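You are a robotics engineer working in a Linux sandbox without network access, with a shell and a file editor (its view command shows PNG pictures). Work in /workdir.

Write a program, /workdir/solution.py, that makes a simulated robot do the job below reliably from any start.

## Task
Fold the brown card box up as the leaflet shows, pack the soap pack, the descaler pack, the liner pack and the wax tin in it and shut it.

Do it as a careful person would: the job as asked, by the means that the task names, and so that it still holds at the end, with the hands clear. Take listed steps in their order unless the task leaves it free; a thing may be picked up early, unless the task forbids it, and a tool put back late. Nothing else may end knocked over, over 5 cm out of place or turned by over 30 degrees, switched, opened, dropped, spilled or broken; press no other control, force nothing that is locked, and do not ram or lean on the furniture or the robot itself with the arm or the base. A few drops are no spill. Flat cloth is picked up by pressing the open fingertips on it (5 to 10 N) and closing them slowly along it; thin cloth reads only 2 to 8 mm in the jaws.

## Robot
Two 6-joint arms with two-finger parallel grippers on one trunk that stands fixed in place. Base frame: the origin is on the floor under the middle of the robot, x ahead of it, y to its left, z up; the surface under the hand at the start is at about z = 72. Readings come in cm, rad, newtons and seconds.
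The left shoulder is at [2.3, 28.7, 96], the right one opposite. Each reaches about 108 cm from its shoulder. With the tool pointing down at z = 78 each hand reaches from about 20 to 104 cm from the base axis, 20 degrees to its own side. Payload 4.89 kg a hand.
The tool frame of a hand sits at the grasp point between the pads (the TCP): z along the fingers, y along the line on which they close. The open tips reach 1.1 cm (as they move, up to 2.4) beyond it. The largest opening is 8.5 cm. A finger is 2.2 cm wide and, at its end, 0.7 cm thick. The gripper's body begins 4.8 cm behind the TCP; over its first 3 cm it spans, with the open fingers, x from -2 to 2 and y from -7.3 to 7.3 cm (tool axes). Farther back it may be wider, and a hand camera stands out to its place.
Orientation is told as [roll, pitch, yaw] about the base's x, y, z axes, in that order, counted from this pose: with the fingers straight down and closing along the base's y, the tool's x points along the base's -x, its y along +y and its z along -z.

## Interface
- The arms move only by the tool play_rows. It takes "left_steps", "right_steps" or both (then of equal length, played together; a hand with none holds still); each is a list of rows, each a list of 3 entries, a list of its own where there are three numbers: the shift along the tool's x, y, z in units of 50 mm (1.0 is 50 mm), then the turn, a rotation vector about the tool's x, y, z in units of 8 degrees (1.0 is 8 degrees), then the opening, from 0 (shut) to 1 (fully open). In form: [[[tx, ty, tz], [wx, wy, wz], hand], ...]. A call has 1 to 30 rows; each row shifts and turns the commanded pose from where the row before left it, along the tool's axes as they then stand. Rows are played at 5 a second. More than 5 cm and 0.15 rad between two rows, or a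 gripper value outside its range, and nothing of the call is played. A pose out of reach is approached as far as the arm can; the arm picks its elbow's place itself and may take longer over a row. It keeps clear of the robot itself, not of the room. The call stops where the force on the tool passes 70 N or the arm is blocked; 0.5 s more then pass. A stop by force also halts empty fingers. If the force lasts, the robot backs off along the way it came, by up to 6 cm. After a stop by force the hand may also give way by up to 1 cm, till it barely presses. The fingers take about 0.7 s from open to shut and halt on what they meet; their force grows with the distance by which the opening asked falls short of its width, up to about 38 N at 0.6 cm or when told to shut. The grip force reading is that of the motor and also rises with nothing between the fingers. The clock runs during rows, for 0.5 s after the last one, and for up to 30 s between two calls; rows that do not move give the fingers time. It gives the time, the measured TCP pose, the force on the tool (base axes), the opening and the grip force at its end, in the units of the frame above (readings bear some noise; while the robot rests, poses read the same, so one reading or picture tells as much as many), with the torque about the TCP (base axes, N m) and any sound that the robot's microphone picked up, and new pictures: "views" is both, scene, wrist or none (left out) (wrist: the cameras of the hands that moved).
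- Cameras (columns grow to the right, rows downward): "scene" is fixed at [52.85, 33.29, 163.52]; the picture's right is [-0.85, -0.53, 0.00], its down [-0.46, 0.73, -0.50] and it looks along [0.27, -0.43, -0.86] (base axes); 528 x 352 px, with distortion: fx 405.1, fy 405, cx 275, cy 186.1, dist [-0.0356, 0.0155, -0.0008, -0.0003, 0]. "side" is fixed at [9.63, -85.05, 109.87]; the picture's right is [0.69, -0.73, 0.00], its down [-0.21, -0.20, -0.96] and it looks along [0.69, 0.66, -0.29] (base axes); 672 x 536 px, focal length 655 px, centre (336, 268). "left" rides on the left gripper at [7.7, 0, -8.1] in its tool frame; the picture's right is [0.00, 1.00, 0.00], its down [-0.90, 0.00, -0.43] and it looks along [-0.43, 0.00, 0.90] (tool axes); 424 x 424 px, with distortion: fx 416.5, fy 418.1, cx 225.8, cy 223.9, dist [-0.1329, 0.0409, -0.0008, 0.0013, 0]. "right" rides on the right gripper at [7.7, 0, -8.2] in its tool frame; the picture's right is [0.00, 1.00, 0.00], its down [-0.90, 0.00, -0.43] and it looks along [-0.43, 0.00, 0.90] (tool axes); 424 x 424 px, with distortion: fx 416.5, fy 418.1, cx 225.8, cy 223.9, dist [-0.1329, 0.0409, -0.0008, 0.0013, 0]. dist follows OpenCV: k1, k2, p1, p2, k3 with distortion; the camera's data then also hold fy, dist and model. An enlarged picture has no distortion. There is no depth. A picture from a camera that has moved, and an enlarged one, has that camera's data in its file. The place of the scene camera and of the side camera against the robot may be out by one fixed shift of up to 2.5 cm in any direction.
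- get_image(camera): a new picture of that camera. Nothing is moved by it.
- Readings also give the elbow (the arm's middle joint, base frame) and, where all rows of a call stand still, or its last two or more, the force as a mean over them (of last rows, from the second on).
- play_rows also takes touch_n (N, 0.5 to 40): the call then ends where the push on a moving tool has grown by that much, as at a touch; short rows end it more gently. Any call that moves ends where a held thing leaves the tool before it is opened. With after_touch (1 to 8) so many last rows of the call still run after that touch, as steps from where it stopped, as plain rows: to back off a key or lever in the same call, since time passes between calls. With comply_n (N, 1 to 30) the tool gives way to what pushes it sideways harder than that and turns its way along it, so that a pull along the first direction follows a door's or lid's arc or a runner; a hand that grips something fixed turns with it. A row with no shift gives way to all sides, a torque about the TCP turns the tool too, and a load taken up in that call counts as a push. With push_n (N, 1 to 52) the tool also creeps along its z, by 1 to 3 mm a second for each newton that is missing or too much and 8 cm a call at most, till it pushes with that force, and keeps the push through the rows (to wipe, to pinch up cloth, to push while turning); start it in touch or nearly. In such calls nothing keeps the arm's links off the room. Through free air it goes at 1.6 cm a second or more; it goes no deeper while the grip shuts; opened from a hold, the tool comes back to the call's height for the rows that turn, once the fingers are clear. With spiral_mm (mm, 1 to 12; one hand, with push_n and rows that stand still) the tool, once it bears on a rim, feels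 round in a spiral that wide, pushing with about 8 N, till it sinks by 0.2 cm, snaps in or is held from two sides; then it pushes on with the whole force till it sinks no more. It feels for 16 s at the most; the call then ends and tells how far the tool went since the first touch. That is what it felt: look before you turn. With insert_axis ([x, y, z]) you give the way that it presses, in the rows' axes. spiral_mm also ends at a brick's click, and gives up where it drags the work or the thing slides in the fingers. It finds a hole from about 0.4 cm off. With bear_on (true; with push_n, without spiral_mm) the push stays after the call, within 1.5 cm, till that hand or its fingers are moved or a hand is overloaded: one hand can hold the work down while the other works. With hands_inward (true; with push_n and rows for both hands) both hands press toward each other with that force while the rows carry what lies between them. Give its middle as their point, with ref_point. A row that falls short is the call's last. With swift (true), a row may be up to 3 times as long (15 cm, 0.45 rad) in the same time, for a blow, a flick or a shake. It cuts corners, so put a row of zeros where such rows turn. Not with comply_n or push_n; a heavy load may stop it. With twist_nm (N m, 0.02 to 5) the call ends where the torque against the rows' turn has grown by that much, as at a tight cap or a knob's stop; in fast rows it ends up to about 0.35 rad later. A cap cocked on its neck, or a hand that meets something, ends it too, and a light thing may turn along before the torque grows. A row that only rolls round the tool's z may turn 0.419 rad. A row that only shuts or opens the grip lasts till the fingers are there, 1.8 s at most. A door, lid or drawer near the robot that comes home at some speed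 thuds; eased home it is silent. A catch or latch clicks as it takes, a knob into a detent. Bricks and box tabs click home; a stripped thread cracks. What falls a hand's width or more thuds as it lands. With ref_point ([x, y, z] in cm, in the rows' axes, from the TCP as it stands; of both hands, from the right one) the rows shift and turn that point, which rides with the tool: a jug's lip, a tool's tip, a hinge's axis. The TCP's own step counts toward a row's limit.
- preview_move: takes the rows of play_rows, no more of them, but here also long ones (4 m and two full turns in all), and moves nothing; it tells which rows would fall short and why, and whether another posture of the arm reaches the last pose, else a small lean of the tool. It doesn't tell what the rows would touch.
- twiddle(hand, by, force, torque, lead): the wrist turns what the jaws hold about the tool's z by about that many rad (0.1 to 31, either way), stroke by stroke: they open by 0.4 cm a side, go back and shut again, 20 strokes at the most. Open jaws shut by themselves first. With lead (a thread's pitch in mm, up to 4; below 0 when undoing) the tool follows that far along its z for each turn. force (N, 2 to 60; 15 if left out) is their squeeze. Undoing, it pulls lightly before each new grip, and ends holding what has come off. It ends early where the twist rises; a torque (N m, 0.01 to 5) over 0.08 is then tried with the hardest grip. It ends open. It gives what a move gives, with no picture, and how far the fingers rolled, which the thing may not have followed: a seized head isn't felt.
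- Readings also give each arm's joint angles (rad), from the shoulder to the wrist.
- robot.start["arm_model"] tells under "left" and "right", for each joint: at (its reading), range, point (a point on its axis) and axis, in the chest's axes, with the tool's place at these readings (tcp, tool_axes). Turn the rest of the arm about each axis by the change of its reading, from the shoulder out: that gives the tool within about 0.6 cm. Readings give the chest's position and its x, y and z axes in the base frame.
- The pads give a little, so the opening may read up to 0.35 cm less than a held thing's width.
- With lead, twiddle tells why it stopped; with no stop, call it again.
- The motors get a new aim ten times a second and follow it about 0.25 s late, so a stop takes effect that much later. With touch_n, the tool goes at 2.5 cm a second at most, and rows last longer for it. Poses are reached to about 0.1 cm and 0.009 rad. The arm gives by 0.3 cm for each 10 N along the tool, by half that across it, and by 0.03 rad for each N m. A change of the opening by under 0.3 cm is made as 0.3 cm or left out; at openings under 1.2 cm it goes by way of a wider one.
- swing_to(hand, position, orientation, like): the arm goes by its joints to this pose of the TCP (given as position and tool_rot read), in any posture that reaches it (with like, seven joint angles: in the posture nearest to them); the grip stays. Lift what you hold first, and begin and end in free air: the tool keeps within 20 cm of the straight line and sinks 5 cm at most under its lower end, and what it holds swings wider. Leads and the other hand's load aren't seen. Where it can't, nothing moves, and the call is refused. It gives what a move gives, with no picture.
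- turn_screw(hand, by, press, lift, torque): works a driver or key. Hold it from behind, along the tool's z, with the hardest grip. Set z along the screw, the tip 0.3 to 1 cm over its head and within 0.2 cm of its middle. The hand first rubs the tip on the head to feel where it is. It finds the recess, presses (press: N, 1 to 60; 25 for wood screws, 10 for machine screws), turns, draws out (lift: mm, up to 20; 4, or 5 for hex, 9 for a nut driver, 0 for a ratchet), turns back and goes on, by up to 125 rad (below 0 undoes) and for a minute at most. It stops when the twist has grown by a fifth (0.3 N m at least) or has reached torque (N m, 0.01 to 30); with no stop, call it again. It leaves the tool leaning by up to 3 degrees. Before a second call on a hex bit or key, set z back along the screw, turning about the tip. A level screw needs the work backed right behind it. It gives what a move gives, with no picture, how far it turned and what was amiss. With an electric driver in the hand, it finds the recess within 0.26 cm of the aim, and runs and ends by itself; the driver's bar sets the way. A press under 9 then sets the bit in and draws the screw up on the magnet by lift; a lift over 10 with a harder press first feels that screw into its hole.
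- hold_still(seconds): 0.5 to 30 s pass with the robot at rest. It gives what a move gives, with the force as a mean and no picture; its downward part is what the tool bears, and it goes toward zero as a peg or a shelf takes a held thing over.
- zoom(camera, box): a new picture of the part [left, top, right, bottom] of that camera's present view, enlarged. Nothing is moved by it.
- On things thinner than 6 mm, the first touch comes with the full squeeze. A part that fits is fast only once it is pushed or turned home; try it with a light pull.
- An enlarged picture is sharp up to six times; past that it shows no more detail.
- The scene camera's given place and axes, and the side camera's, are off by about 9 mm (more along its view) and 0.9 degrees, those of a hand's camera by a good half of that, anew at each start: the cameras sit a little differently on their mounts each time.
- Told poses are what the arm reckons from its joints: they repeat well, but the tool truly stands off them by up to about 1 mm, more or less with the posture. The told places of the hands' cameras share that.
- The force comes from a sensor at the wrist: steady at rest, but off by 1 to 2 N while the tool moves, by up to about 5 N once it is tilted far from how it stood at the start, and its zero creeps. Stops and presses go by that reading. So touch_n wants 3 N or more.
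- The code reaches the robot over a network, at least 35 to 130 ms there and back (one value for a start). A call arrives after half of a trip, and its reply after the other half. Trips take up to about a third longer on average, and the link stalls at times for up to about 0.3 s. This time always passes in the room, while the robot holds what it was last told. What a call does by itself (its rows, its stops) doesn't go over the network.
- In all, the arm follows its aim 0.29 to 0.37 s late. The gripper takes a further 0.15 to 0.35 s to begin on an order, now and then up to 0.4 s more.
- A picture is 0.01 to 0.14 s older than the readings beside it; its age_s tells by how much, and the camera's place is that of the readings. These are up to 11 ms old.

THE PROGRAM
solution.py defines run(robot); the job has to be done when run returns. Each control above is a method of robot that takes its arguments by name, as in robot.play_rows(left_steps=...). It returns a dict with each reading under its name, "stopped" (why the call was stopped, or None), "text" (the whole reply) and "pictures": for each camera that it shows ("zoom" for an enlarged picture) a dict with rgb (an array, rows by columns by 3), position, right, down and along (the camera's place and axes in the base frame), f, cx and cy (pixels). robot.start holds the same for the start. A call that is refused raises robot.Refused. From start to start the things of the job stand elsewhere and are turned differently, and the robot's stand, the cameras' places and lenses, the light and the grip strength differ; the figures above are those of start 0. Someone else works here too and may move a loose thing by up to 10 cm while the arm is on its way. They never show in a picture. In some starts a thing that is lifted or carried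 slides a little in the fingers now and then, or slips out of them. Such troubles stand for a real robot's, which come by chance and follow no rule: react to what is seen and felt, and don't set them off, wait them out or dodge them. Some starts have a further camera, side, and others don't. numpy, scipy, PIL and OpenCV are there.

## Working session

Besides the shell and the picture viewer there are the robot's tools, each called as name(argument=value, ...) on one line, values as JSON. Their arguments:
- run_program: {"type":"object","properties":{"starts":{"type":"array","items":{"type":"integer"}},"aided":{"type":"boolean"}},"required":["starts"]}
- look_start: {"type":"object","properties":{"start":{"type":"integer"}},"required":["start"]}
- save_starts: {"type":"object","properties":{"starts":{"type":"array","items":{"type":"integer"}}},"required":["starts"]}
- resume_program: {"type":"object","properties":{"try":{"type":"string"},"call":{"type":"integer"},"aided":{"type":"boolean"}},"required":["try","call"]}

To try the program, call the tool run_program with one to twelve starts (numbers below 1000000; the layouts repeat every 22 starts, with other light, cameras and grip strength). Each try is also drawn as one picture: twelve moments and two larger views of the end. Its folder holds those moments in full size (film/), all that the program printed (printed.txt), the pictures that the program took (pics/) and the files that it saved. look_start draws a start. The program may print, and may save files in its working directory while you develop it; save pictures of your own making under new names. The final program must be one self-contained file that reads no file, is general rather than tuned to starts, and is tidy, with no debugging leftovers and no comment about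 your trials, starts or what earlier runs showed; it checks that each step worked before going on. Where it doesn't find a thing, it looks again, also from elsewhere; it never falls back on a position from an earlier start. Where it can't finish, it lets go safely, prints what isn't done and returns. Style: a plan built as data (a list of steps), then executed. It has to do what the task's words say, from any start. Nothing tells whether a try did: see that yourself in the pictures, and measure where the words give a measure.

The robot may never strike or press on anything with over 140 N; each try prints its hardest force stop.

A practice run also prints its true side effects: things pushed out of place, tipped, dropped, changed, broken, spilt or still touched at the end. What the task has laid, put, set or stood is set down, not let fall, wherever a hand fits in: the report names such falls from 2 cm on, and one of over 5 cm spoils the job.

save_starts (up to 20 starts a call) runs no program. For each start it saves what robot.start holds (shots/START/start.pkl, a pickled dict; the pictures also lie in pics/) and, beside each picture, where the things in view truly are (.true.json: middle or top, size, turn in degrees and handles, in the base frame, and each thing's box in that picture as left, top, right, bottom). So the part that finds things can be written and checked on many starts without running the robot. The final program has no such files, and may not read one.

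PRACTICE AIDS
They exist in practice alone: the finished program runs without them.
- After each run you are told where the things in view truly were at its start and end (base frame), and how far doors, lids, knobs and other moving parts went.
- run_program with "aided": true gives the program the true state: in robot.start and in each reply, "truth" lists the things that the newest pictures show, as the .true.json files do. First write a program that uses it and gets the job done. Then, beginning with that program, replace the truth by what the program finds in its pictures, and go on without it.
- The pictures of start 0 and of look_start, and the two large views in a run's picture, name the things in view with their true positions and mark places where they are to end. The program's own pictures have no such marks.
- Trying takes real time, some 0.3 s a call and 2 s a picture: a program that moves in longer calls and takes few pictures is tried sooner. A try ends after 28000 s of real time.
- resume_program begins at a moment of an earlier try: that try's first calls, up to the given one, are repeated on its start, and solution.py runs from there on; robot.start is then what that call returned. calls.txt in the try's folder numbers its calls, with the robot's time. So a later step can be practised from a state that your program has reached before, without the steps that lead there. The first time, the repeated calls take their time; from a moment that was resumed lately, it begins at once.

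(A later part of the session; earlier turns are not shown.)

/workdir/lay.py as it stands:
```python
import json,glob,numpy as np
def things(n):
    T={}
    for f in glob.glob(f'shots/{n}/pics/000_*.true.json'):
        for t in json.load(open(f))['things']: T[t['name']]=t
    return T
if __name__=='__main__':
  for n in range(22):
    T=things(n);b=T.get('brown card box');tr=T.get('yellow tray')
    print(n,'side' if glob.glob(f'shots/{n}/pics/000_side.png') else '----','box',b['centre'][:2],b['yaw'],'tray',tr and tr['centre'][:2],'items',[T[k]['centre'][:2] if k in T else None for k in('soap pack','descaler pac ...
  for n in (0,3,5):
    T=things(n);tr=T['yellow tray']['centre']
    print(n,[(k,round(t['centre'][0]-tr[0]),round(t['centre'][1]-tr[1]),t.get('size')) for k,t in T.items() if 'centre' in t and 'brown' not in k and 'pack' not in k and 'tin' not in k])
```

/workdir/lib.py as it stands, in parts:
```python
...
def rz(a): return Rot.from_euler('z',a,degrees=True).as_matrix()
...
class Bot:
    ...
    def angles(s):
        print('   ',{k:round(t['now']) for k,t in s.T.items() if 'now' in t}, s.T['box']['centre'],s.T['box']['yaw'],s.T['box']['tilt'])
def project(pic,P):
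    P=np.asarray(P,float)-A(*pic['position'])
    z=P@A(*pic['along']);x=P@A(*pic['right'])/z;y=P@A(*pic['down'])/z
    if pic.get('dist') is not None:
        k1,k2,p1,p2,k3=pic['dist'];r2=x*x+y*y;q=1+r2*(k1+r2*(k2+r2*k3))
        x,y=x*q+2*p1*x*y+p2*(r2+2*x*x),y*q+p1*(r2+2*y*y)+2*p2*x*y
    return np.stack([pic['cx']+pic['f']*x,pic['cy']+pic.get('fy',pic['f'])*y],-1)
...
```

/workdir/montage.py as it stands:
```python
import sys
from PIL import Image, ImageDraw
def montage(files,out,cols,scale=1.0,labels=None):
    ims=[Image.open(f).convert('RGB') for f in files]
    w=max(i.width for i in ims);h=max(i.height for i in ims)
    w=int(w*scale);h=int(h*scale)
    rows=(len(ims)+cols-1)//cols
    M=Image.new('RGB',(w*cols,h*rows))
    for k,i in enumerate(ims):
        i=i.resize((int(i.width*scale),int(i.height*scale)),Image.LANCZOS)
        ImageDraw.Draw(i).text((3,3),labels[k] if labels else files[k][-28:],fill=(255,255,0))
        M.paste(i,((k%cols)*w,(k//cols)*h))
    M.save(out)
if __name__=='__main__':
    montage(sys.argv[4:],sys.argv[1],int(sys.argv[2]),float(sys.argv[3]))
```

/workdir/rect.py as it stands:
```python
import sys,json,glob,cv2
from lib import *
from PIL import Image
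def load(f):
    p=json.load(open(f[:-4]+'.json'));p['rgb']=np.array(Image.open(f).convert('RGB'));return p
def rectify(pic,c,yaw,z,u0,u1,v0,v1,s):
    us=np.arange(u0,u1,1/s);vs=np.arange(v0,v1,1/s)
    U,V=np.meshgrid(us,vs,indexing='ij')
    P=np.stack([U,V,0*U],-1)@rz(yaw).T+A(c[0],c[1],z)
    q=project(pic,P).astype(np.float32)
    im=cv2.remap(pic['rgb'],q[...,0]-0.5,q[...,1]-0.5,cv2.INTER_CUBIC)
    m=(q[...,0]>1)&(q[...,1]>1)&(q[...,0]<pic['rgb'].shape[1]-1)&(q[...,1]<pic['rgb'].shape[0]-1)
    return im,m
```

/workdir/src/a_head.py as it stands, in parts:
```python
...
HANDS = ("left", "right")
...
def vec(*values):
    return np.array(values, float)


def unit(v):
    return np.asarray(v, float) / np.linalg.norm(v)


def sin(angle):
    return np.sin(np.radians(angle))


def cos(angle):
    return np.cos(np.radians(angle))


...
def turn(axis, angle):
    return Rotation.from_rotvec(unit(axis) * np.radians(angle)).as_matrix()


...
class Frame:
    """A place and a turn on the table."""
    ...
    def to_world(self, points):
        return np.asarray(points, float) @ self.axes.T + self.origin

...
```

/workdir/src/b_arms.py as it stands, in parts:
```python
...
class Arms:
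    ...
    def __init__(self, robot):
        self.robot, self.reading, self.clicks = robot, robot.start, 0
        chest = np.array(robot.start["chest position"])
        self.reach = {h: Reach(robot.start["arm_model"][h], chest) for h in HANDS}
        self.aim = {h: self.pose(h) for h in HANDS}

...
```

View /workdir/v/m.png

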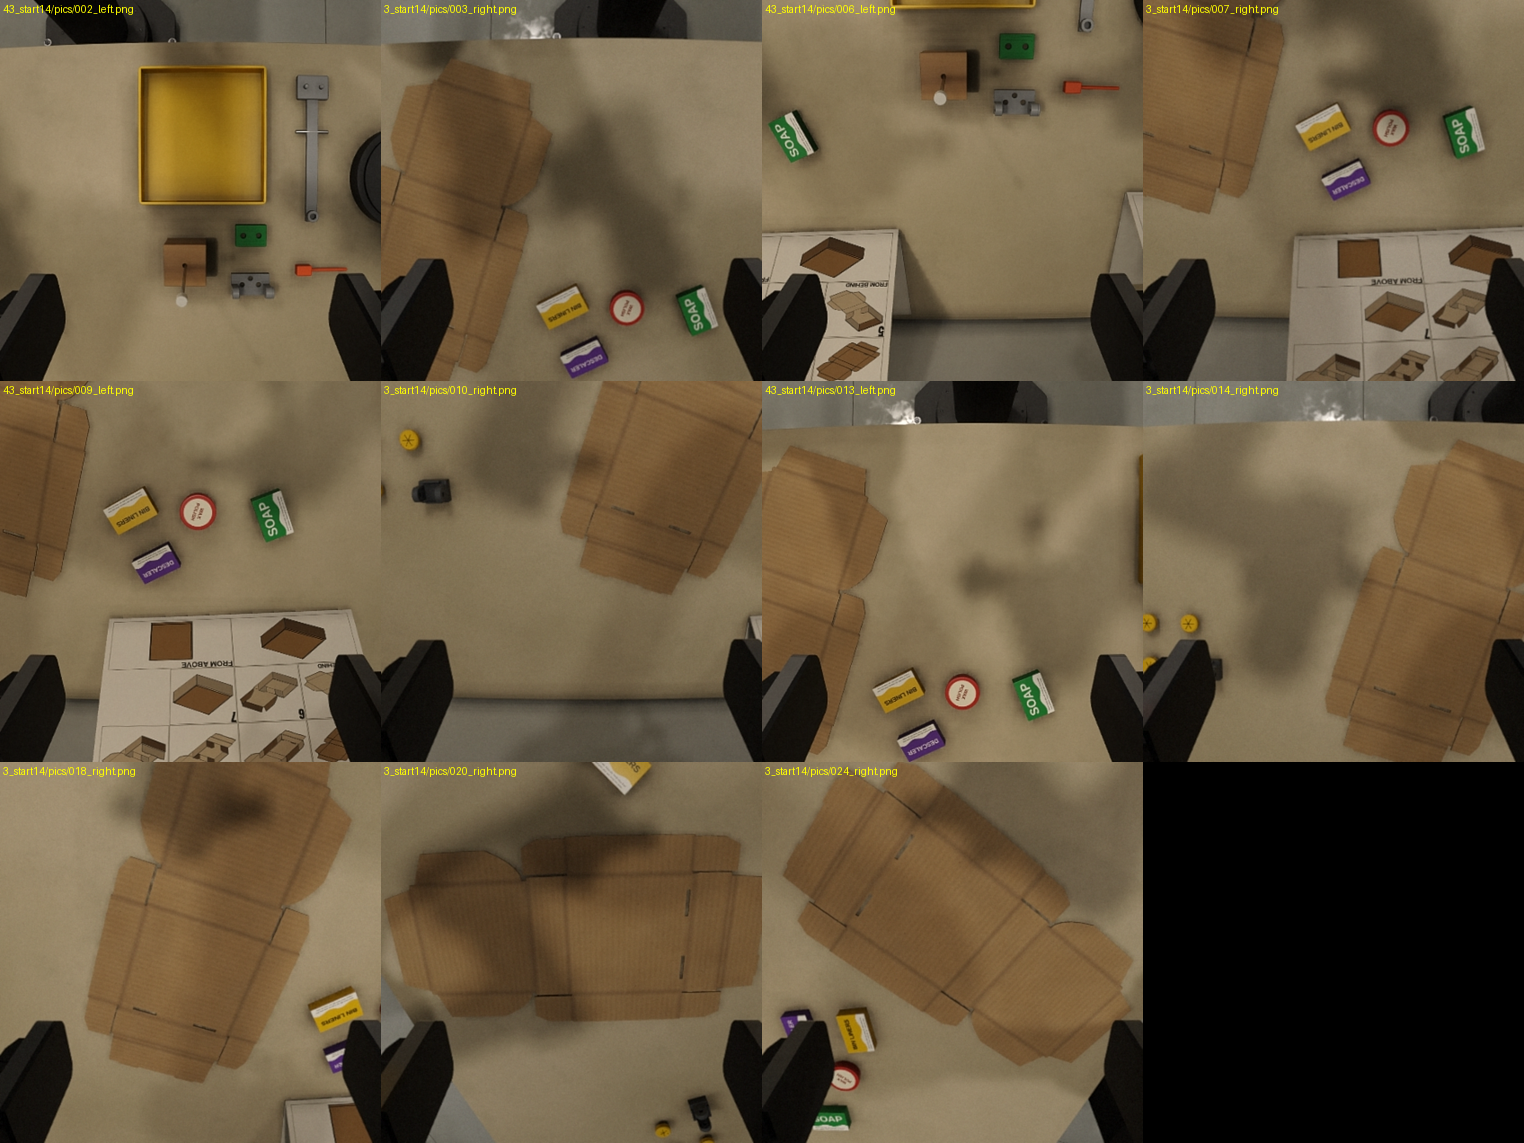

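```bash
cd /workdir; cat > t_col.py <<'EOF'
import numpy as np,cv2,glob,json
from rect import load
from lib import project,rz
import lay
out=[]
for n in range(22):
    T=lay.things(n);b=T['brown card box']
    for cam in ('left','right'):
        p=load(f'shots/{n}/pics/000_{cam}.png');im=cv2.GaussianBlur(p['rgb'].astype(np.float32),(0,0),1.2)+4
        L=np.log(im);ch=np.stack([L[...,0]-L[...,1],L[...,1]-L[...,2]],-1)
        def samp(P):
            q=project(p,P);ok=(q>5).all(1)&(q[:,0]<419)&(q[:,1]<280);q=q[ok].astype(int);return ch[q[:,1],q[:,0]],im[q[:,1],q[:,0]]
        g=np.array([(u,v,0) for u in np.arange(-7,7,.5) for v in np.arange(-16,30,.5)])@rz(b['yaw']).T+b['centre']
        c,ci=samp(g)
        H,e0,e1=np.histogram2d(*ch[:280].reshape(-1,2).T,bins=[np.arange(-.2,.8,.01)]*2)
        if len(c)>50:
            m=np.median(c,0);H[int((m[0]+.2-.06)/.01):]=0
        i,j=np.unravel_index(H.argmax(),H.shape);t=np.array([e0[i],e1[j]])+.005
        tt=np.linalg.norm(ch-t,axis=-1)<.04
        s=f'{n} {cam} table {t.round(2)} I {np.percentile(im[tt][:,1],[5,50,95]).round()}'
        if len(c)>50: s+=f' card-table {(m-t).round(2)} sd {c.std(0).round(3)} I {np.percentile(ci[:,1],[5,50,95]).round()}'
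        for k in ('soap pack','descaler pack','liner pack','wax tin'):
            pass
        if len(c)>50: print(s)
EOF
python3 t_col.py; python3 montage.py v/m.png 4 0.9 $(for s in 17 7 2; do ls runs/043_start$s/pics/0*_{left,right}.png | grep -v 000_ | sort | sed -n '2p;4p;5p;9p'; done)
```

```text
0 right table [0.1  0.18] I [ 26. 128. 177.] card-table [0.12 0.2 ] sd [0.015 0.017] I [ 93. 125. 133.]
1 right table [0.06 0.27] I [ 20. 117. 133.] card-table [0.16 0.19] sd [0.008 0.013] I [ 75.  79. 100.]
2 left table [0.11 0.24] I [ 95. 141. 163.] card-table [0.15 0.18] sd [0.008 0.011] I [ 91. 115. 123.]
2 right table [0.06 0.19] I [ 23. 142. 147.] card-table [0.15 0.21] sd [0.017 0.018] I [ 80. 101. 118.]
3 right table [0.06 0.16] I [ 25. 135. 151.] card-table [0.15 0.19] sd [0.007 0.012] I [ 72.  87. 113.]
4 right table [0.05 0.17] I [ 20. 132. 141.] card-table [0.14 0.21] sd [0.016 0.018] I [ 90. 103. 115.]
5 right table [0.1  0.21] I [114. 135. 150.] card-table [0.13 0.21] sd [0.019 0.026] I [ 86. 114. 119.]
6 right table [0.14 0.27] I [ 48.  94. 132.] card-table [0.16 0.18] sd [0.013 0.017] I [56. 64. 93.]
7 right table [0.02 0.2 ] I [ 21. 136. 150.] card-table [0.14 0.2 ] sd [0.014 0.018] I [101. 108. 117.]
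8 right table [0.1  0.29] I [ 65. 105. 141.] card-table [0.14 0.17] sd [0.013 0.017] I [ 70. 100. 111.]
9 right table [0.09 0.25] I [ 57. 116. 137.] card-table [0.15 0.18] sd [0.016 0.022] I [ 43.  87. 106.]
10 right table [0.1  0.17] I [ 18. 116. 129.] card-table [0.17 0.23] sd [0.013 0.019] I [62. 69. 96.]
11 right table [0.03 0.19] I [ 20. 107. 116.] card-table [0.13 0.19] sd [0.012 0.015] I [79. 90. 93.]
12 right table [0.09 0.19] I [129. 154. 162.] card-table [0.14 0.23] sd [0.017 0.017] I [ 92. 110. 123.]
13 right table [0.1  0.25] I [ 76. 115. 131.] card-table [0.14 0.17] sd [0.017 0.025] I [ 86.  96. 101.]
14 right table [0.12 0.25] I [ 98. 134. 143.] card-table [0.17 0.23] sd [0.015 0.015] I [ 85.  90. 110.]
15 right table [0.1  0.16] I [109. 152. 159.] card-table [0.11 0.19] sd [0.009 0.017] I [112. 124. 131.]
16 right table [0.05 0.22] I [ 94. 114. 130.] card-table [0.15 0.19] sd [0.016 0.022] I [ 37.  87. 101.]
17 right table [0.11 0.18] I [ 55. 152. 161.] card-table [0.15 0.21] sd [0.018 0.013] I [ 93. 106. 130.]
18 right table [0.04 0.18] I [ 28. 154. 172.] card-table [0.13 0.23] sd [0.006 0.011] I [112. 118. 125.]
19 right table [0.08 0.22] I [111. 143. 151.] card-table [0.15 0.21] sd [0.009 0.013] I [ 86.  93. 116.]
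20 right table [0.1  0.25] I [ 20. 137. 152.] card-table [0.17 0.2 ] sd [0.015 0.02 ] I [ 83.  97. 109.]
21 right table [0.11 0.25] I [ 21. 142. 153.] card-table [0.17 0.22] sd [0.011 0.016] I [ 72.  80. 106.]
```

View /workdir/v/m.png

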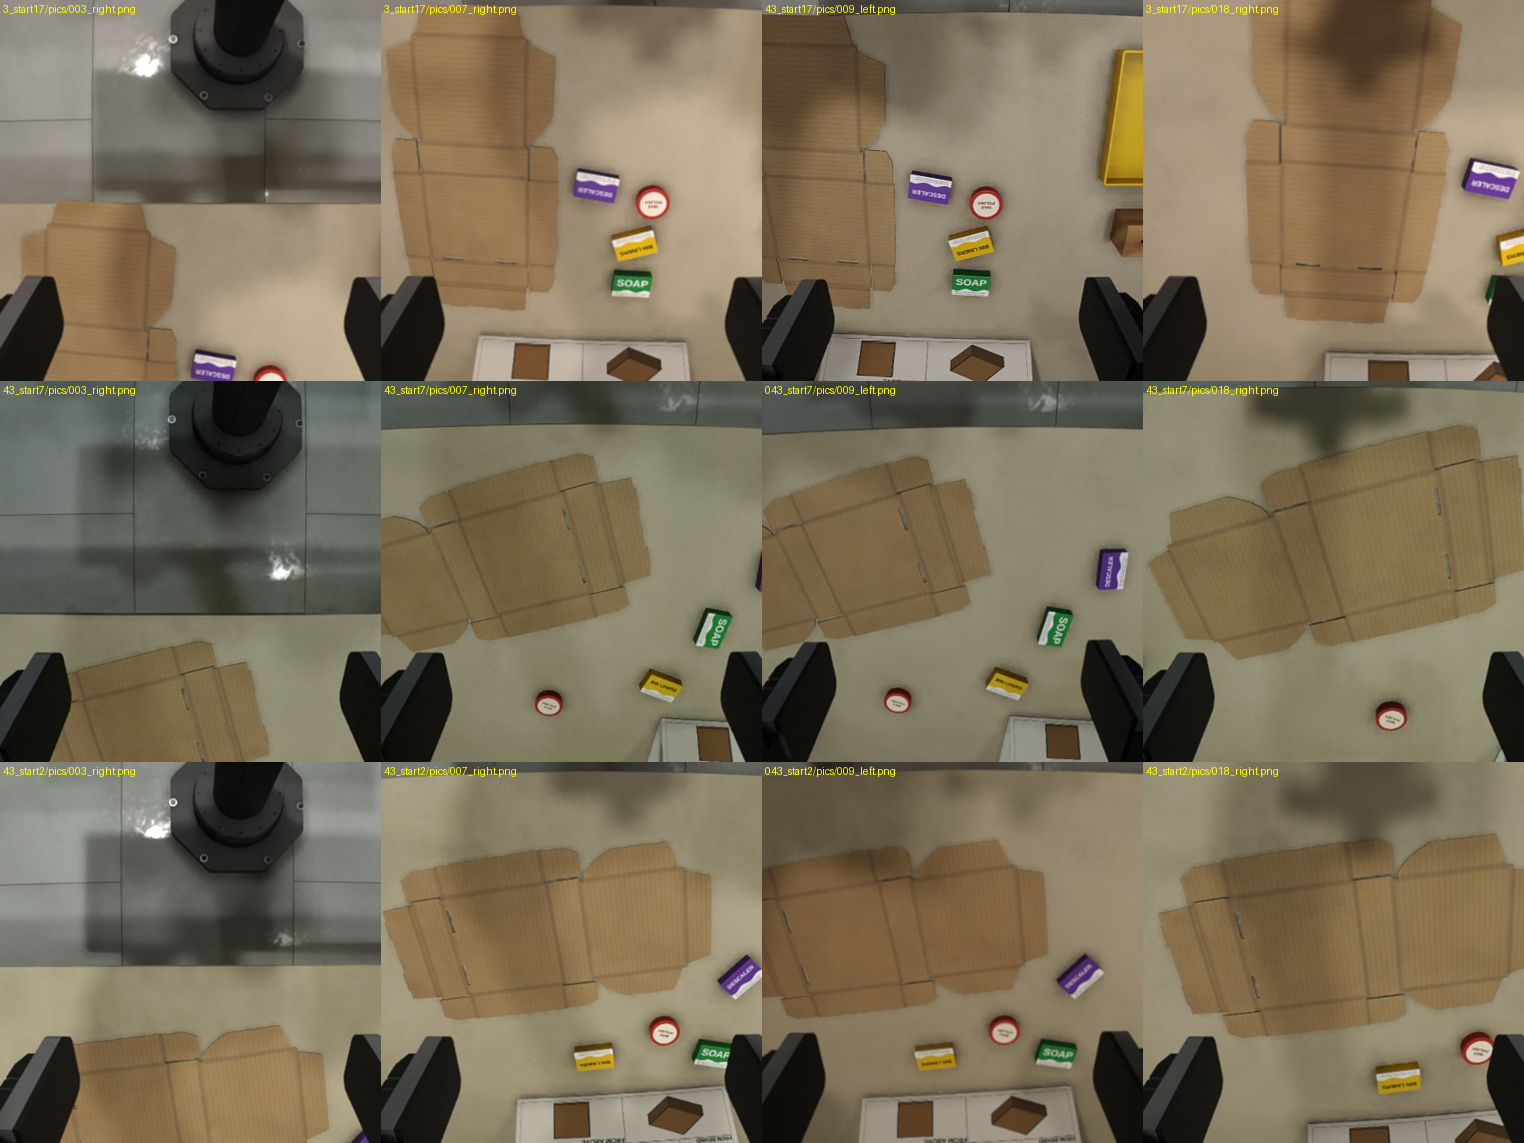

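```bash
cd /workdir; cat > src/c_model.py <<'EOF'
# ---------------------------------------------------------------- the things

CARD = 0.3
SIDE, WALL, LID = 8.4, 4.9, 15.8   # the base's half size, a wall's height and the lid's length, crease to crease


def mirrored(half):
    return half + [(-u, v) for u, v in half]


def panel_table():
    """Per panel of the flat blank: its parent, the way it points, its crease's distance and its outline."""
    panels = {
        "base": (None, None, None, mirrored([(8.5, -8.4), (8.5, 8.4)])),
        "front wall": ("base", (0, -1), 8.4, mirrored([(8.6, -8.4), (8.6, -13.3)])),
        "wall top": ("front wall", (0, -1), 13.3, mirrored([(8.2, -13.3), (8.2, -13.95)])),
        "inner wall": ("wall top", (0, -1), 13.95, mirrored([(8.2, -13.95), (7.9, -18.5)])),
        "back wall": ("base", (0, 1), 8.4, mirrored([(8.6, 8.4), (8.6, 13.3)])),
        "lid": ("back wall", (0, 1), 13.3, mirrored([(8.2, 13.3), (8.2, 29.1)])),
        "flap": ("lid", (0, 1), 29.1, mirrored([(7.6, 29.1), (7.6, 31.5), (6.4, 33.1)])),
    }
    wing = [(8.05, 14.3), (9.9, 15.0), (11.3, 16.7), (12.1, 18.8), (12.1, 26.8), (8.05, 28.3)]
    ear = [(8.8, 8.02), (13.3, 8.02), (13.3, 11.8), (12.3, 14.0), (8.8, 14.0)]
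    for name, s in (("right", 1), ("left", -1)):
        panels[name + " side"] = ("base", (s, 0), 8.4, [(s * u, v) for u in (8.4, 13.5) for v in (-8.02, 8.02)])
        panels[name + " wing"] = ("lid", (s, 0), 8.05, [(s * u, v) for u, v in wing])
        for end, e in (("back", 1), ("front", -1)):
            panels[f"{name} {end} ear"] = (name + " side", (0, e), 8.02, [(s * u, e * v) for u, v in ear])
    return panels


def prism(outline, height):
    return np.array([(u, v, z) for u, v in outline for z in (0.0, height)])


PANELS = panel_table()
SLABS = {name: prism(panel[3], CARD) for name, panel in PANELS.items()}


def box_parts(state):
    """The corners of every panel, for the box's place (x, y, yaw) and its creases' angles."""
    frame = Frame(state["x"], state["y"], state["yaw"])
    placed = {"base": (frame.axes, frame.origin)}
    for name, (parent, way, distance, _) in PANELS.items():
        if parent:
            R, t = placed[parent]
            crease = vec(way[0] * distance, way[1] * distance, CARD / 2)
            bend = turn((way[1], -way[0], 0), state[name])
            placed[name] = R @ bend, t + R @ (crease - bend @ crease)
    return [SLABS[name] @ R.T + t for name, (R, t) in placed.items()]


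class Item(namedtuple("Item", "name size tint spot grip_yaw")):
    """A thing to pack: its size, its colour against the table, its place in the box and the
    direction there, from u, in which the fingers close on it. A round thing is as long as wide."""

    @property
    def round(self):
        return self.size[0] == self.size[1]

    def parts(self, state):
        length, width, height = self.size
        if self.round:
            outline = [(width / 2 * cos(a), width / 2 * sin(a)) for a in range(0, 360, 20)]
        else:
            outline = mirrored([(length / 2, -width / 2), (length / 2, width / 2)])
        return [Frame(state["x"], state["y"], state["yaw"]).to_world(prism(outline, height))]


ITEMS = (
    Item("wax tin", (5.4, 5.4, 1.9), (1.15, -0.1), (3.1, 4.0), 0),
    Item("descaler pack", (6.6, 4.2, 1.9), (0.3, -1.0), (-3.4, 3.4), 90),
    Item("soap pack", (6.8, 4.5, 2.0), (-1.2, 0.45), (3.2, -2.9), 0),
    Item("liner pack", (7.0, 4.4, 2.0), (0.12, 1.3), (-3.2, -2.8), 0),
)


EOF
cat > src/d_eyes.py <<'EOF'
# ---------------------------------------------------------------- eyes

BROWN = vec(0.145, 0.20)   # the card's colour against the table's, as log(R/G) and log(G/B)
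MOUNT_SPREAD = vec(0.4, 0.4, 0.4, 0.008, 0.008, 0.008)


def brownness(tint):
    """0 on the table and 1 on the card; NaN on other colours."""
    along = tint @ BROWN / (BROWN @ BROWN)
    across = tint @ unit((BROWN[1], -BROWN[0]))
    return np.where((along > -0.5) & (along < 2.2) & (abs(across) < 0.1), along, np.nan)


def foreignness(tint):
    """0 on the table and on the card; 1 on other colours."""
    along = np.clip(tint @ BROWN / (BROWN @ BROWN), 0, 1.4)
    return np.clip(np.linalg.norm(tint - along[..., None] * BROWN, axis=-1) / 0.1 - 0.4, 0, 1)


class View:
    """A picture of a hand's camera. Places in it are (x/z, y/z) in the camera's axes."""

    def __init__(self, hand, picture):
        self.hand, self.picture = hand, picture
        self.position = vec(*picture["position"])
        self.axes = Rotation.from_matrix([picture[k] for k in ("right", "down", "along")]).as_matrix()
        light = np.log(cv2.GaussianBlur(np.float32(picture["rgb"]), (0, 0), 0.8) + 4)
        self.tint = light[..., :2] - light[..., 1:]

    def project(self, points, mount):
        local = ((points - self.position) @ self.axes.T - mount[:3]) @ Rotation.from_rotvec(mount[3:]).as_matrix()
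        return local[..., :2] / np.maximum(local[..., 2:], 1.0)

    def sample(self, places):
        """The colour at these places; NaN outside the picture."""
        x, y = np.moveaxis(np.clip(places, -1, 1), -1, 0)
        k1, k2, p1, p2, k3 = self.picture["dist"]
        r2 = x * x + y * y
        scale = 1 + r2 * (k1 + r2 * (k2 + r2 * k3))
        column = self.picture["cx"] + self.picture["f"] * (x * scale + 2 * p1 * x * y + p2 * (r2 + 2 * x * x))
        row = self.picture["cy"] + self.picture["fy"] * (y * scale + p1 * (r2 + 2 * y * y) + 2 * p2 * x * y)
        return np.stack([ndimage.map_coordinates(self.tint[..., k], [row - 0.5, column - 0.5], order=1, cval=np.nan)
                         for k in (0, 1)], axis=-1)


Marks = namedtuple("Marks", "start end share normal found asked")


class Eyes:
    """Fits outlines of convex parts to the pictures of the hands' cameras."""

    def __init__(self):
        self.mount = {hand: np.zeros(6) for hand in HANDS}
        self.table = {}

    def learn_table(self, views):
        """The commonest colour in each camera's pictures is the table's."""
        for hand in {view.hand for view in views}:
            tints = np.concatenate([v.tint[::3, ::3].reshape(-1, 2) for v in views if v.hand == hand])
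            edges = np.arange(-0.3, 0.7, 0.01)
            counts = ndimage.gaussian_filter(np.histogram2d(*tints.T, bins=[edges, edges])[0], 2)
            self.table[hand] = edges[list(np.unravel_index(counts.argmax(), counts.shape))] + 0.005

    def tint_at(self, view, points):
        return view.sample(view.project(points, self.mount[view.hand])) - self.table[view.hand]

    def marks(self, view, parts, signal, window):
        """Points along the parts' common outline, and where the picture shows it near each of them."""
        corners = view.project(np.concatenate(parts), self.mount[view.hand])
        pixel, reach = 1 / view.picture["f"], window / view.picture["f"]
        firsts = np.cumsum([0] + [len(part) for part in parts])
        hulls = [a + cv2.convexHull(np.float32(corners[a:b] / pixel), returnPoints=False)[:, 0]
                 for a, b in zip(firsts, firsts[1:])]
        start, end = np.concatenate(hulls), np.concatenate([np.roll(hull, -1) for hull in hulls])
        along = corners[end] - corners[start]
        length = np.linalg.norm(along, axis=1) + 1e-9
        normals = along[:, ::-1] * (1, -1) / length[:, None]
        offsets = np.sum(normals * corners[start], axis=1)
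        hull_starts = np.cumsum([0] + [len(hull) for hull in hulls[:-1]])

        def covered(places):
            return (np.maximum.reduceat(places @ normals.T - offsets, hull_starts, axis=-1) < 0).any(axis=-1)

        counts = np.minimum(np.round(length / (4 * pixel)), 80).astype(int)
        edge = np.repeat(np.arange(len(start)), counts)
        share = np.concatenate([(np.arange(n) + 0.5) / max(n, 1) for n in counts])[:, None]
        solid = np.concatenate(parts)
        place = view.project(solid[start[edge]] * (1 - share) + solid[end[edge]] * share, self.mount[view.hand])
        normal = normals[edge]
        keep = covered(place - reach * normal) & (abs(place) < 0.5).all(axis=1)
        for out in (0.3 * pixel, reach / 2, reach):
            keep &= ~covered(place + out * normal)
        edge, share, place, normal = edge[keep], share[keep], place[keep], normal[keep]
        steps = np.linspace(-reach, reach, 4 * int(window) + 1)
        level = signal(view.sample(place[:, None] + steps[:, None] * normal[:, None]) - self.table[view.hand])
        inner, outer = level[:, :3].mean(axis=1), level[:, -3:].mean(axis=1)
        good = np.isfinite(level).all(axis=1) & (inner > 0.6) & (outer < 0.4) & (inner - outer > 0.5)
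        filled = np.clip((level[good] - (inner + outer)[good, None] / 2) * 2 / (inner - outer)[good, None] + 0.5, 0, 1)
        shift = (filled.mean(axis=1) - 0.5) * len(steps) * (steps[1] - steps[0])
        return Marks(start[edge[good]], end[edge[good]], share[good], normal[good],
                     place[good] + shift[:, None] * normal[good], len(edge))

    def fit(self, shape, state, spread, views, signal, windows=(16, 8, 5, 4), calibrate=()):
        """Adjust the entries of `state` named in `spread`, and the mounts of the hands in `calibrate`,
        till the shape's outline lies on the pictures. Gives the new state and the share that fits."""
        names, guess = list(spread), vec(*(state[name] for name in spread))
        scale = np.concatenate([list(spread.values())] + [MOUNT_SPREAD] * len(calibrate))

        def unpack(x):
            values = x * scale
            mounts = {**self.mount, **dict(zip(calibrate, values[len(names):].reshape(-1, 6)))}
            return {**state, **dict(zip(names, guess + values[:len(names)]))}, mounts

        def errors(x, marks):
            trial, mounts = unpack(x)
            solid, pixels = np.concatenate(shape(trial)), []
            for view, m in zip(views, marks):
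                place = view.project(solid[m.start] * (1 - m.share) + solid[m.end] * m.share, mounts[view.hand])
                pixels.append(np.sum((place - m.found) * m.normal, axis=1) * view.picture["f"])
            return np.concatenate(pixels + [x])

        x = np.concatenate([np.zeros(len(names))] + [self.mount[hand] / MOUNT_SPREAD for hand in calibrate])
        for window in windows:
            marks = [self.marks(view, shape(unpack(x)[0]), signal, window) for view in views]
            x = least_squares(errors, x, args=(marks,), loss="cauchy", f_scale=window / 4, max_nfev=12).x
            self.mount = unpack(x)[1]
        close = np.sum(abs(errors(x, marks)[:-len(x)]) < 2)
        return unpack(x)[0], close / max(sum(m.asked for m in marks), 20)


EOF
cat > devlib.py <<'EOF'
import json,glob,os,sys,time
for f in sorted(glob.glob('/workdir/src/[a-e]_*.py')): exec(open(f).read())
from PIL import Image
np.set_printoptions(suppress=True,linewidth=200,precision=3)
def load(f):
    p=json.load(open(f[:-4]+'.json'));p['rgb']=np.array(Image.open(f).convert('RGB'));return View(os.path.basename(f)[4:-4],p)
def run_views(d): return [load(f) for f in sorted(glob.glob(d+'/pics/*.png')) if f.endswith(('left.png','right.png')) and '/000_' not in f]
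def flat(x,y,yaw): return dict({k:0. for k in PANELS},x=x,y=y,yaw=yaw)
def topix(view,q):
    x,y=q[...,0],q[...,1];k1,k2,p1,p2,k3=view.picture['dist'];r2=x*x+y*y;s=1+r2*(k1+r2*(k2+r2*k3))
    return np.stack([view.picture['cx']+view.picture['f']*(x*s+2*p1*x*y+p2*(r2+2*x*x)),view.picture['cy']+view.picture['fy']*(y*s+p1*(r2+2*y*y)+2*p2*x*y)],-1)
def overlay(E,view,parts,signal,window=4,k=2,wire=True):
    im=cv2.resize(view.picture['rgb'],None,fx=k,fy=k,interpolation=cv2.INTER_CUBIC)
    m=E.marks(view,parts,signal,window)
    if wire:
      for p in parts:
        q=view.project(p,E.mount[view.hand]);h=q[cv2.convexHull(np.float32(q*400),returnPoints=False)[:,0]]
        pts=np.concatenate([np.linspace(a,b,8) for a,b in zip(h,np.roll(h,-1,0))])
        if abs(pts).max()<1: cv2.polylines(im,[np.int32(topix(view,pts)*k*16-8)],True,(0,255,255),1,cv2.LINE_AA,4)
    for q in topix(view,m.found): cv2.circle(im,tuple(np.int32(q*k*16-8)),16,(255,0,0),-1,cv2.LINE_AA,4)
    return im
EOF
cat > t_fit.py <<'EOF'
from devlib import *
U,V=np.meshgrid(np.arange(-15,15,.04),np.arange(-20,35,.04),indexing='ij');acc=0;cnt=0
for n in (14,17,7,2):
    d=f'runs/043_start{n}';vs=run_views(d);b=json.load(open(d+'/truth.json'))['brown card box']
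    E=Eyes();E.learn_table([vs[i] for i in (2,3,4,5)]);print(n,E.table)
    t=time.time();rv=[v for v in vs if v.hand=='right']
    s,q=E.fit(box_parts,flat(b['centre'][0]+.5,b['centre'][1]-.5,b['yaw']+1),dict(x=2,y=2,yaw=3),rv,brownness,calibrate=['right'])
    print(vec(s['x']-b['centre'][0],s['y']-b['centre'][1],s['yaw']-b['yaw']),round(q,2),E.mount['right'],round(time.time()-t,1))
    X=Frame(s['x'],s['y'],s['yaw']);P=X.to_world(np.stack([U,V,0*U+.2],-1))
    for v in rv[-3:]:
        z=brownness(E.tint_at(v,P));ok=np.isfinite(z);acc=acc+np.where(ok,z,0);cnt=cnt+ok
im=np.uint8(np.clip(acc/np.maximum(cnt,1),0,1.2)*200);np.save('v/avg.npy',acc/np.maximum(cnt,1));im=cv2.cvtColor(im,cv2.COLOR_GRAY2RGB)
for k,p in PANELS.items():
    o=np.float32([((v+20)*25,(u+15)*25) for u,v in p[3]]);cv2.polylines(im,[np.int32(cv2.convexHull(o)*16)],True,(255,0,0),1,cv2.LINE_AA,4)
Image.fromarray(im).save('v/m.png')
EOF
python3 t_fit.py
```

```text
14 {'right': array([0.125, 0.285]), 'left': array([0.135, 0.295])}
[ 0.113 -0.187 -0.528] 0.89 [-0.009  0.352  0.538 -0.002 -0.005  0.003] 0.3
17 {'right': array([0.105, 0.185]), 'left': array([0.075, 0.155])}
[ 0.307 -0.076  0.025] 0.82 [-0.068  0.28   1.079  0.002  0.003 -0.   ] 0.3
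7 {'right': array([0.025, 0.205]), 'left': array([0.035, 0.185])}
[ 0.019 -0.004 -0.298] 0.88 [-0.051  0.019  0.591 -0.006  0.005  0.005] 0.3
2 {'right': array([0.065, 0.215]), 'left': array([0.105, 0.235])}
[ 0.104 -0.118 -0.409] 0.89 [-0.261  0.069  0.329  0.005  0.001  0.006] 0.3
```

View /workdir/v/m.png

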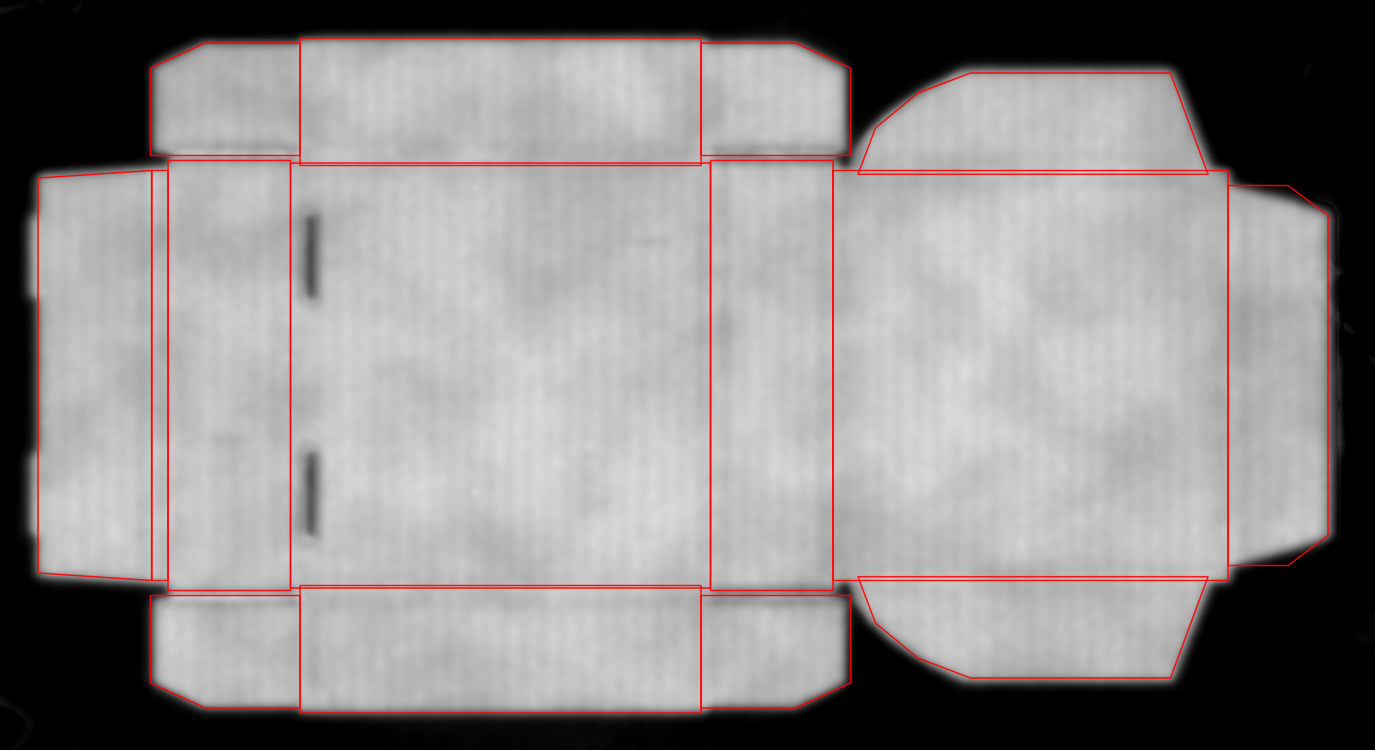

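```bash
cd /workdir; cat > t_dims.py <<'EOF'
from devlib import *
import devlib
D0=dict(su=13.5,eu=13.3,ev=14.0,ec=11.8,ecu=12.3,iw=18.5,iwu=7.9,iwu0=8.2,tab=18.8,fv=33.1,fu0=7.6,fu1=6.4,wu=12.1,w1=18.8,w2=26.8,w3=28.3,w0=13.9,a1=15.0,a2=16.6)
def setd(d):
    S=devlib.SLABS
    S['inner wall']=prism(mirrored([(d['iwu0'],-13.95),(d['iwu'],-d['iw'])]),CARD)
    S['flap']=prism(mirrored([(d['fu0'],29.1),(d['fu1'],d['fv'])]),CARD)
    wing=[(8.05,d['w0']),(9.9,d['a1']),(11.3,d['a2']),(d['wu'],d['w1']),(d['wu'],d['w2']),(8.05,d['w3'])]
    ear=[(8.8,8.02),(d['eu'],8.02),(d['eu'],d['ec']),(d['ecu'],d['ev']),(8.8,d['ev'])]
    for n,s in (('right',1),('left',-1)):
        S[n+' side']=prism([(s*u,v) for u in (8.4,d['su']) for v in (-8.02,8.02)],CARD)
        S[n+' wing']=prism([(s*u,v) for u,v in wing],CARD)
        for e,k in (('back',1),('front',-1)): S[f'{n} {e} ear']=prism([(s*u,k*v) for u,v in ear],CARD)
def shape(s,d):
    X=Frame(s['x'],s['y'],s['yaw'])
    return [X.to_world(p) for p in devlib.SLABS.values()]+[X.to_world(prism([(k*u,v) for u in (2.95,6.45) for v in (-18.4,-d['tab'])],CARD)) for k in (1,-1)]
data=[]
for n in (14,17,7,2):
    d=f'runs/043_start{n}';vs=run_views(d);b=json.load(open(d+'/truth.json'))['brown card box']
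    E=Eyes();E.learn_table([vs[i] for i in (2,3,4,5)]);rv=[v for v in vs if v.hand=='right']
    s,q=E.fit(box_parts,flat(*b['centre'][:2],b['yaw']),dict(x=2,y=2,yaw=3),rv,brownness,calibrate=['right'])
    data.append((E,rv,s,b))
x=np.concatenate([list(D0.values())]+[np.r_[s['x'],s['y'],s['yaw'],E.mount['right']] for E,rv,s,b in data]);K=len(D0)
for it in range(3):
    d=dict(zip(D0,x));setd(d);M=[]
    for i,(E,rv,s,b) in enumerate(data):
        z=x[K+9*i:K+9*i+9];E.mount['right']=z[3:];M.append([E.marks(v,shape(dict(x=z[0],y=z[1],yaw=z[2]),d),brownness,4) for v in rv])
    def res(x):
        d=dict(zip(D0,x));setd(d);o=[(x[:K]-list(D0.values()))*.5]
        for i,(E,rv,s,b) in enumerate(data):
            z=x[K+9*i:K+9*i+9];so=np.concatenate(shape(dict(x=z[0],y=z[1],yaw=z[2]),d));o.append(z[3:]/MOUNT_SPREAD*.3)
            for v,m in zip(rv,M[i]): o.append(np.sum((v.project(so[m.start]*(1-m.share)+so[m.end]*m.share,z[3:])-m.found)*m.normal,1)*416)
        return np.concatenate(o)
    r=least_squares(res,x,loss='cauchy',x_scale='jac',max_nfev=15);x=r.x;print(np.median(abs(r.fun)),len(r.fun))
print({k:round(float(v),2) for k,v in zip(D0,x)})
for i,(E,rv,s,b) in enumerate(data):
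    z=x[K+9*i:K+9*i+9];print(z[:3]-[*b['centre'][:2],b['yaw']],z[3:])
EOF
python3 t_dims.py
```

```text
0.13362847299472064 5102
0.13890164225627247 5148
0.13892548649963185 5146
{'su': 13.53, 'eu': 13.35, 'ev': 13.87, 'ec': 11.89, 'ecu': 12.34, 'iw': 18.52, 'iwu': 8.05, 'iwu0': 8.34, 'tab': 18.8, 'fv': 33.34, 'fu0': 7.8, 'fu1': 6.52, 'wu': 12.29, 'w1': 18.66, 'w2': 27.01, 'w3': 28.72, 'w0': 13.93, 'a1': 14.87, 'a2': 16.7}
[ 0.154 -0.197 -0.473] [-0.129  0.611  0.321  0.002 -0.002  0.003]
[ 0.418 -0.08   0.082] [-0.103  0.188  0.875 -0.     0.004 -0.001]
[ 0.009  0.047 -0.193] [-0.176  0.101  0.378 -0.005  0.007  0.003]
[ 0.129 -0.194 -0.435] [-0.296  0.104  0.111  0.006  0.002  0.006]
```

```bash
cd /workdir; sed -i "s/o.append(z\[3:\]\/MOUNT_SPREAD\*.3)/o.append(z[3:]\/MOUNT_SPREAD*.3);o+=[(z[:2]-b['centre'][:2])*3]*20/" t_dims.py; python3 t_dims.py; python3 - <<'EOF'
import json,numpy as np,lay
from lib import rz
for n in (14,17,7,2):
    T=json.load(open(f'runs/043_start{n}/truth.json'));b=T['brown card box'];
    print(n,b['size'],{k[15:]:tuple(np.round(rz(b['yaw']).T@(np.array(t['centre'])-b['centre']),1)[:2].tolist()) for k,t in T.items() if 'moves' in t and 'brown' in k and any(w in k for w in ('flap','inner','wing'))})
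EOF
```

```text
0.13625961890701882 5262
0.1415875893354443 5309
0.14170113328817124 5307
{'su': 13.53, 'eu': 13.35, 'ev': 13.87, 'ec': 11.89, 'ecu': 12.34, 'iw': 18.52, 'iwu': 8.05, 'iwu0': 8.34, 'tab': 18.8, 'fv': 33.33, 'fu0': 7.79, 'fu1': 6.52, 'wu': 12.29, 'w1': 18.66, 'w2': 27.01, 'w3': 28.72, 'w0': 13.93, 'a1': 14.86, 'a2': 16.69}
[ 0.15  -0.195 -0.472] [-0.131  0.614  0.323  0.002 -0.002  0.003]
[ 0.413 -0.079  0.084] [-0.103  0.188  0.878 -0.     0.004 -0.001]
[ 0.009  0.044 -0.193] [-0.176  0.101  0.379 -0.005  0.007  0.003]
[ 0.128 -0.189 -0.435] [-0.298  0.104  0.113  0.006  0.002  0.006]
14 [17.3, 16.8, 0.3] {'left lid wing': (-9.9, 21.6), 'lid flap': (0.3, 31.1), 'right lid wing': (10.3, 21.5)}
17 [17.3, 16.8, 0.3] {'lid flap': (-0.1, 31.2), 'left lid wing': (-10.1, 21.5), 'right lid wing': (10.1, 21.6), 'inner wall': (0.0, -16.4)}
7 [17.3, 16.8, 0.3] {'inner wall': (-0.1, -16.4), 'right lid wing': (10.2, 21.5), 'left lid wing': (-9.9, 21.6), 'lid flap': (0.2, 31.1)}
2 [17.3, 16.8, 0.3] {'lid flap': (0.2, 31.1), 'left lid wing': (-9.9, 21.6), 'inner wall': (-0.1, -16.4), 'right lid wing': (10.3, 21.5)}
```

```bash
cd /workdir; python3 - <<'EOF'
import re
s=open('src/c_model.py').read()
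s=s.replace('mirrored([(8.2, -13.95), (7.9, -18.5)])),','mirrored([(8.3, -13.95), (8.05, -18.5)])),')
s=s.replace('mirrored([(7.6, 29.1), (7.6, 31.5), (6.4, 33.1)])','mirrored([(7.8, 29.1), (6.5, 33.25)])')
s=s.replace('[(8.05, 14.3), (9.9, 15.0), (11.3, 16.7), (12.1, 18.8), (12.1, 26.8), (8.05, 28.3)]','[(8.05, 13.85), (9.9, 14.85), (11.3, 16.7), (12.25, 18.65), (12.25, 26.95), (8.05, 28.65)]')
s=s.replace('[(8.8, 8.02), (13.3, 8.02), (13.3, 11.8), (12.3, 14.0), (8.8, 14.0)]','[(8.8, 8.02), (13.32, 8.02), (13.32, 11.9), (12.3, 13.85), (8.8, 13.85)]')
s=s.replace('''        for end, e in''','''        panels[name + " tab"] = ("inner wall", (0, -1), 18.5, [(s * u, v) for u in (2.95, 6.45) for v in (-18.5, -18.8)])
        for end, e in''')
open('src/c_model.py','w').write(s)
EOF
cat > t_fit.py <<'EOF'
from devlib import *
for n in (14,17,7,2):
    d=f'runs/043_start{n}';vs=run_views(d);b=json.load(open(d+'/truth.json'))['brown card box']
    E=Eyes();E.learn_table([vs[i] for i in (2,3,4,5)])
    rv=[v for v in vs if v.hand=='right'];T=vec(*b['centre'][:2],b['yaw'])
    S=lambda s:vec(s['x'],s['y'],s['yaw'])
    for name,sel in (('all',rv),('last3',rv[-3:]),('first4',rv[:4])):
        E.mount['right']=np.zeros(6)
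        s,q=E.fit(box_parts,flat(*T),dict(x=2,y=2,yaw=3),sel,brownness,calibrate=['right'])
        print(n,name,S(s)-T,round(q,2),E.mount['right'])
        if name=='all':
          for v in rv:
            s2,q=E.fit(box_parts,s,dict(x=2,y=2,yaw=3),[v],brownness);print('    ',v.position,S(s2)-S(s),round(q,2),len(E.marks(v,box_parts(s2),brownness,4).found))
EOF
python3 t_fit.py
```

```text
14 all [ 0.132 -0.191 -0.484] 0.92 [-0.104  0.598  0.411  0.002 -0.003  0.003]
     [ 45.82 -12.05 130.37] [ 0.019  0.063 -0.013] 0.93 152
     [ 52.22 -12.06 128.08] [ 0.013  0.057 -0.017] 0.99 83
     [ 52.28 -50.   128.11] [ 0.018 -0.009  0.004] 0.94 126
     [ 45.85 -49.97 130.37] [ 0.01  -0.058  0.025] 0.78 176
     [ 35.83 -35.47 120.04] [-0.046  0.001 -0.013] 0.95 240
     [ 62.24 -16.88 120.1 ] [-0.012 -0.003 -0.016] 0.91 259
     [ 62.33 -53.98 120.08] [ 0.011 -0.003  0.025] 0.97 280
14 last3 [ 0.122 -0.177 -0.332] 0.95 [-0.158  0.505  0.443  0.    -0.001  0.001]
14 first4 [ 0.194 -0.062 -0.483] 0.89 [-0.001  0.625  0.36   0.002 -0.002  0.003]
17 all [ 0.388 -0.08   0.062] 0.89 [-0.081  0.17   0.968 -0.     0.003 -0.001]
     [ 45.96 -12.13 130.41] [-0.023  0.05  -0.023] 0.86 107
     [ 52.44 -12.09 128.13] [ 0.033  0.064 -0.004] 0.88 152
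     [ 52.37 -50.04 128.14] [-0.008 -0.102  0.017] 0.9 135
     [ 45.94 -50.06 130.43] [-0.05  -0.095  0.163] 0.87 85
     [ 57.08 -29.79 120.09] [0.041 0.005 0.01 ] 0.95 235
     [ 83.53 -11.34 120.08] [ 0.008  0.002 -0.066] 0.87 247
     [ 83.51 -48.31 120.11] [-0.019  0.003  0.056] 0.89 280
17 last3 [ 0.392 -0.085  0.   ] 0.9 [ 0.049  0.104  1.003 -0.001  0.001 -0.   ]
17 first4 [0.223 0.134 0.092] 0.87 [-0.012  0.432  0.657  0.006  0.006 -0.   ]
7 all [ 0.012  0.024 -0.205] 0.91 [-0.173  0.075  0.469 -0.005  0.007  0.003]
     [ 45.96 -12.09 130.35] [ 0.006  0.018 -0.039] 0.74 89
     [ 52.3  -12.01 128.11] [-0.002  0.049  0.016] 0.96 195
     [ 52.3  -50.02 128.12] [-0.008 -0.071  0.047] 0.98 157
     [ 45.88 -49.99 130.34] [-0.01  -0.125  0.042] 0.84 71
     [ 56.75 -26.58 120.07] [-0.006  0.021  0.017] 0.86 267
     [ 83.06  -8.07 120.05] [ 0.001 -0.005  0.004] 0.97 254
     [ 83.18 -45.14 120.1 ] [ 0.004  0.002 -0.009] 0.96 232
7 last3 [ 0.013  0.029 -0.222] 0.92 [-0.124  0.058  0.473 -0.005  0.006  0.004]
7 first4 [-0.008  0.241 -0.221] 0.9 [-0.009  0.211  0.432 -0.002  0.008  0.003]
2 all [ 0.122 -0.174 -0.438] 0.94 [-0.29   0.084  0.205  0.005  0.002  0.006]
     [ 45.93 -11.91 130.26] [0.006 0.028 0.065] 0.8 114
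     [ 52.39 -11.86 128.07] [-0.     0.009  0.011] 0.98 239
     [ 52.39 -49.85 128.06] [-0.005 -0.031  0.056] 0.96 114
     [ 46.01 -49.93 130.35] [-0.034 -0.034  0.174] 0.83 58
     [ 54.45 -18.8  120.05] [-0.005  0.007 -0.   ] 0.96 269
     [ 80.85  -0.28 119.99] [ 0.005 -0.021 -0.002] 0.96 249
     [ 80.89 -37.3  120.03] [ 0.002  0.022 -0.013] 0.98 240
2 last3 [ 0.148 -0.169 -0.215] 0.96 [-0.349  0.108  0.209  0.006  0.003  0.002]
2 first4 [ 0.104  0.051 -0.428] 0.91 [ 0.001 -0.03   0.205  0.004  0.001  0.006]
```

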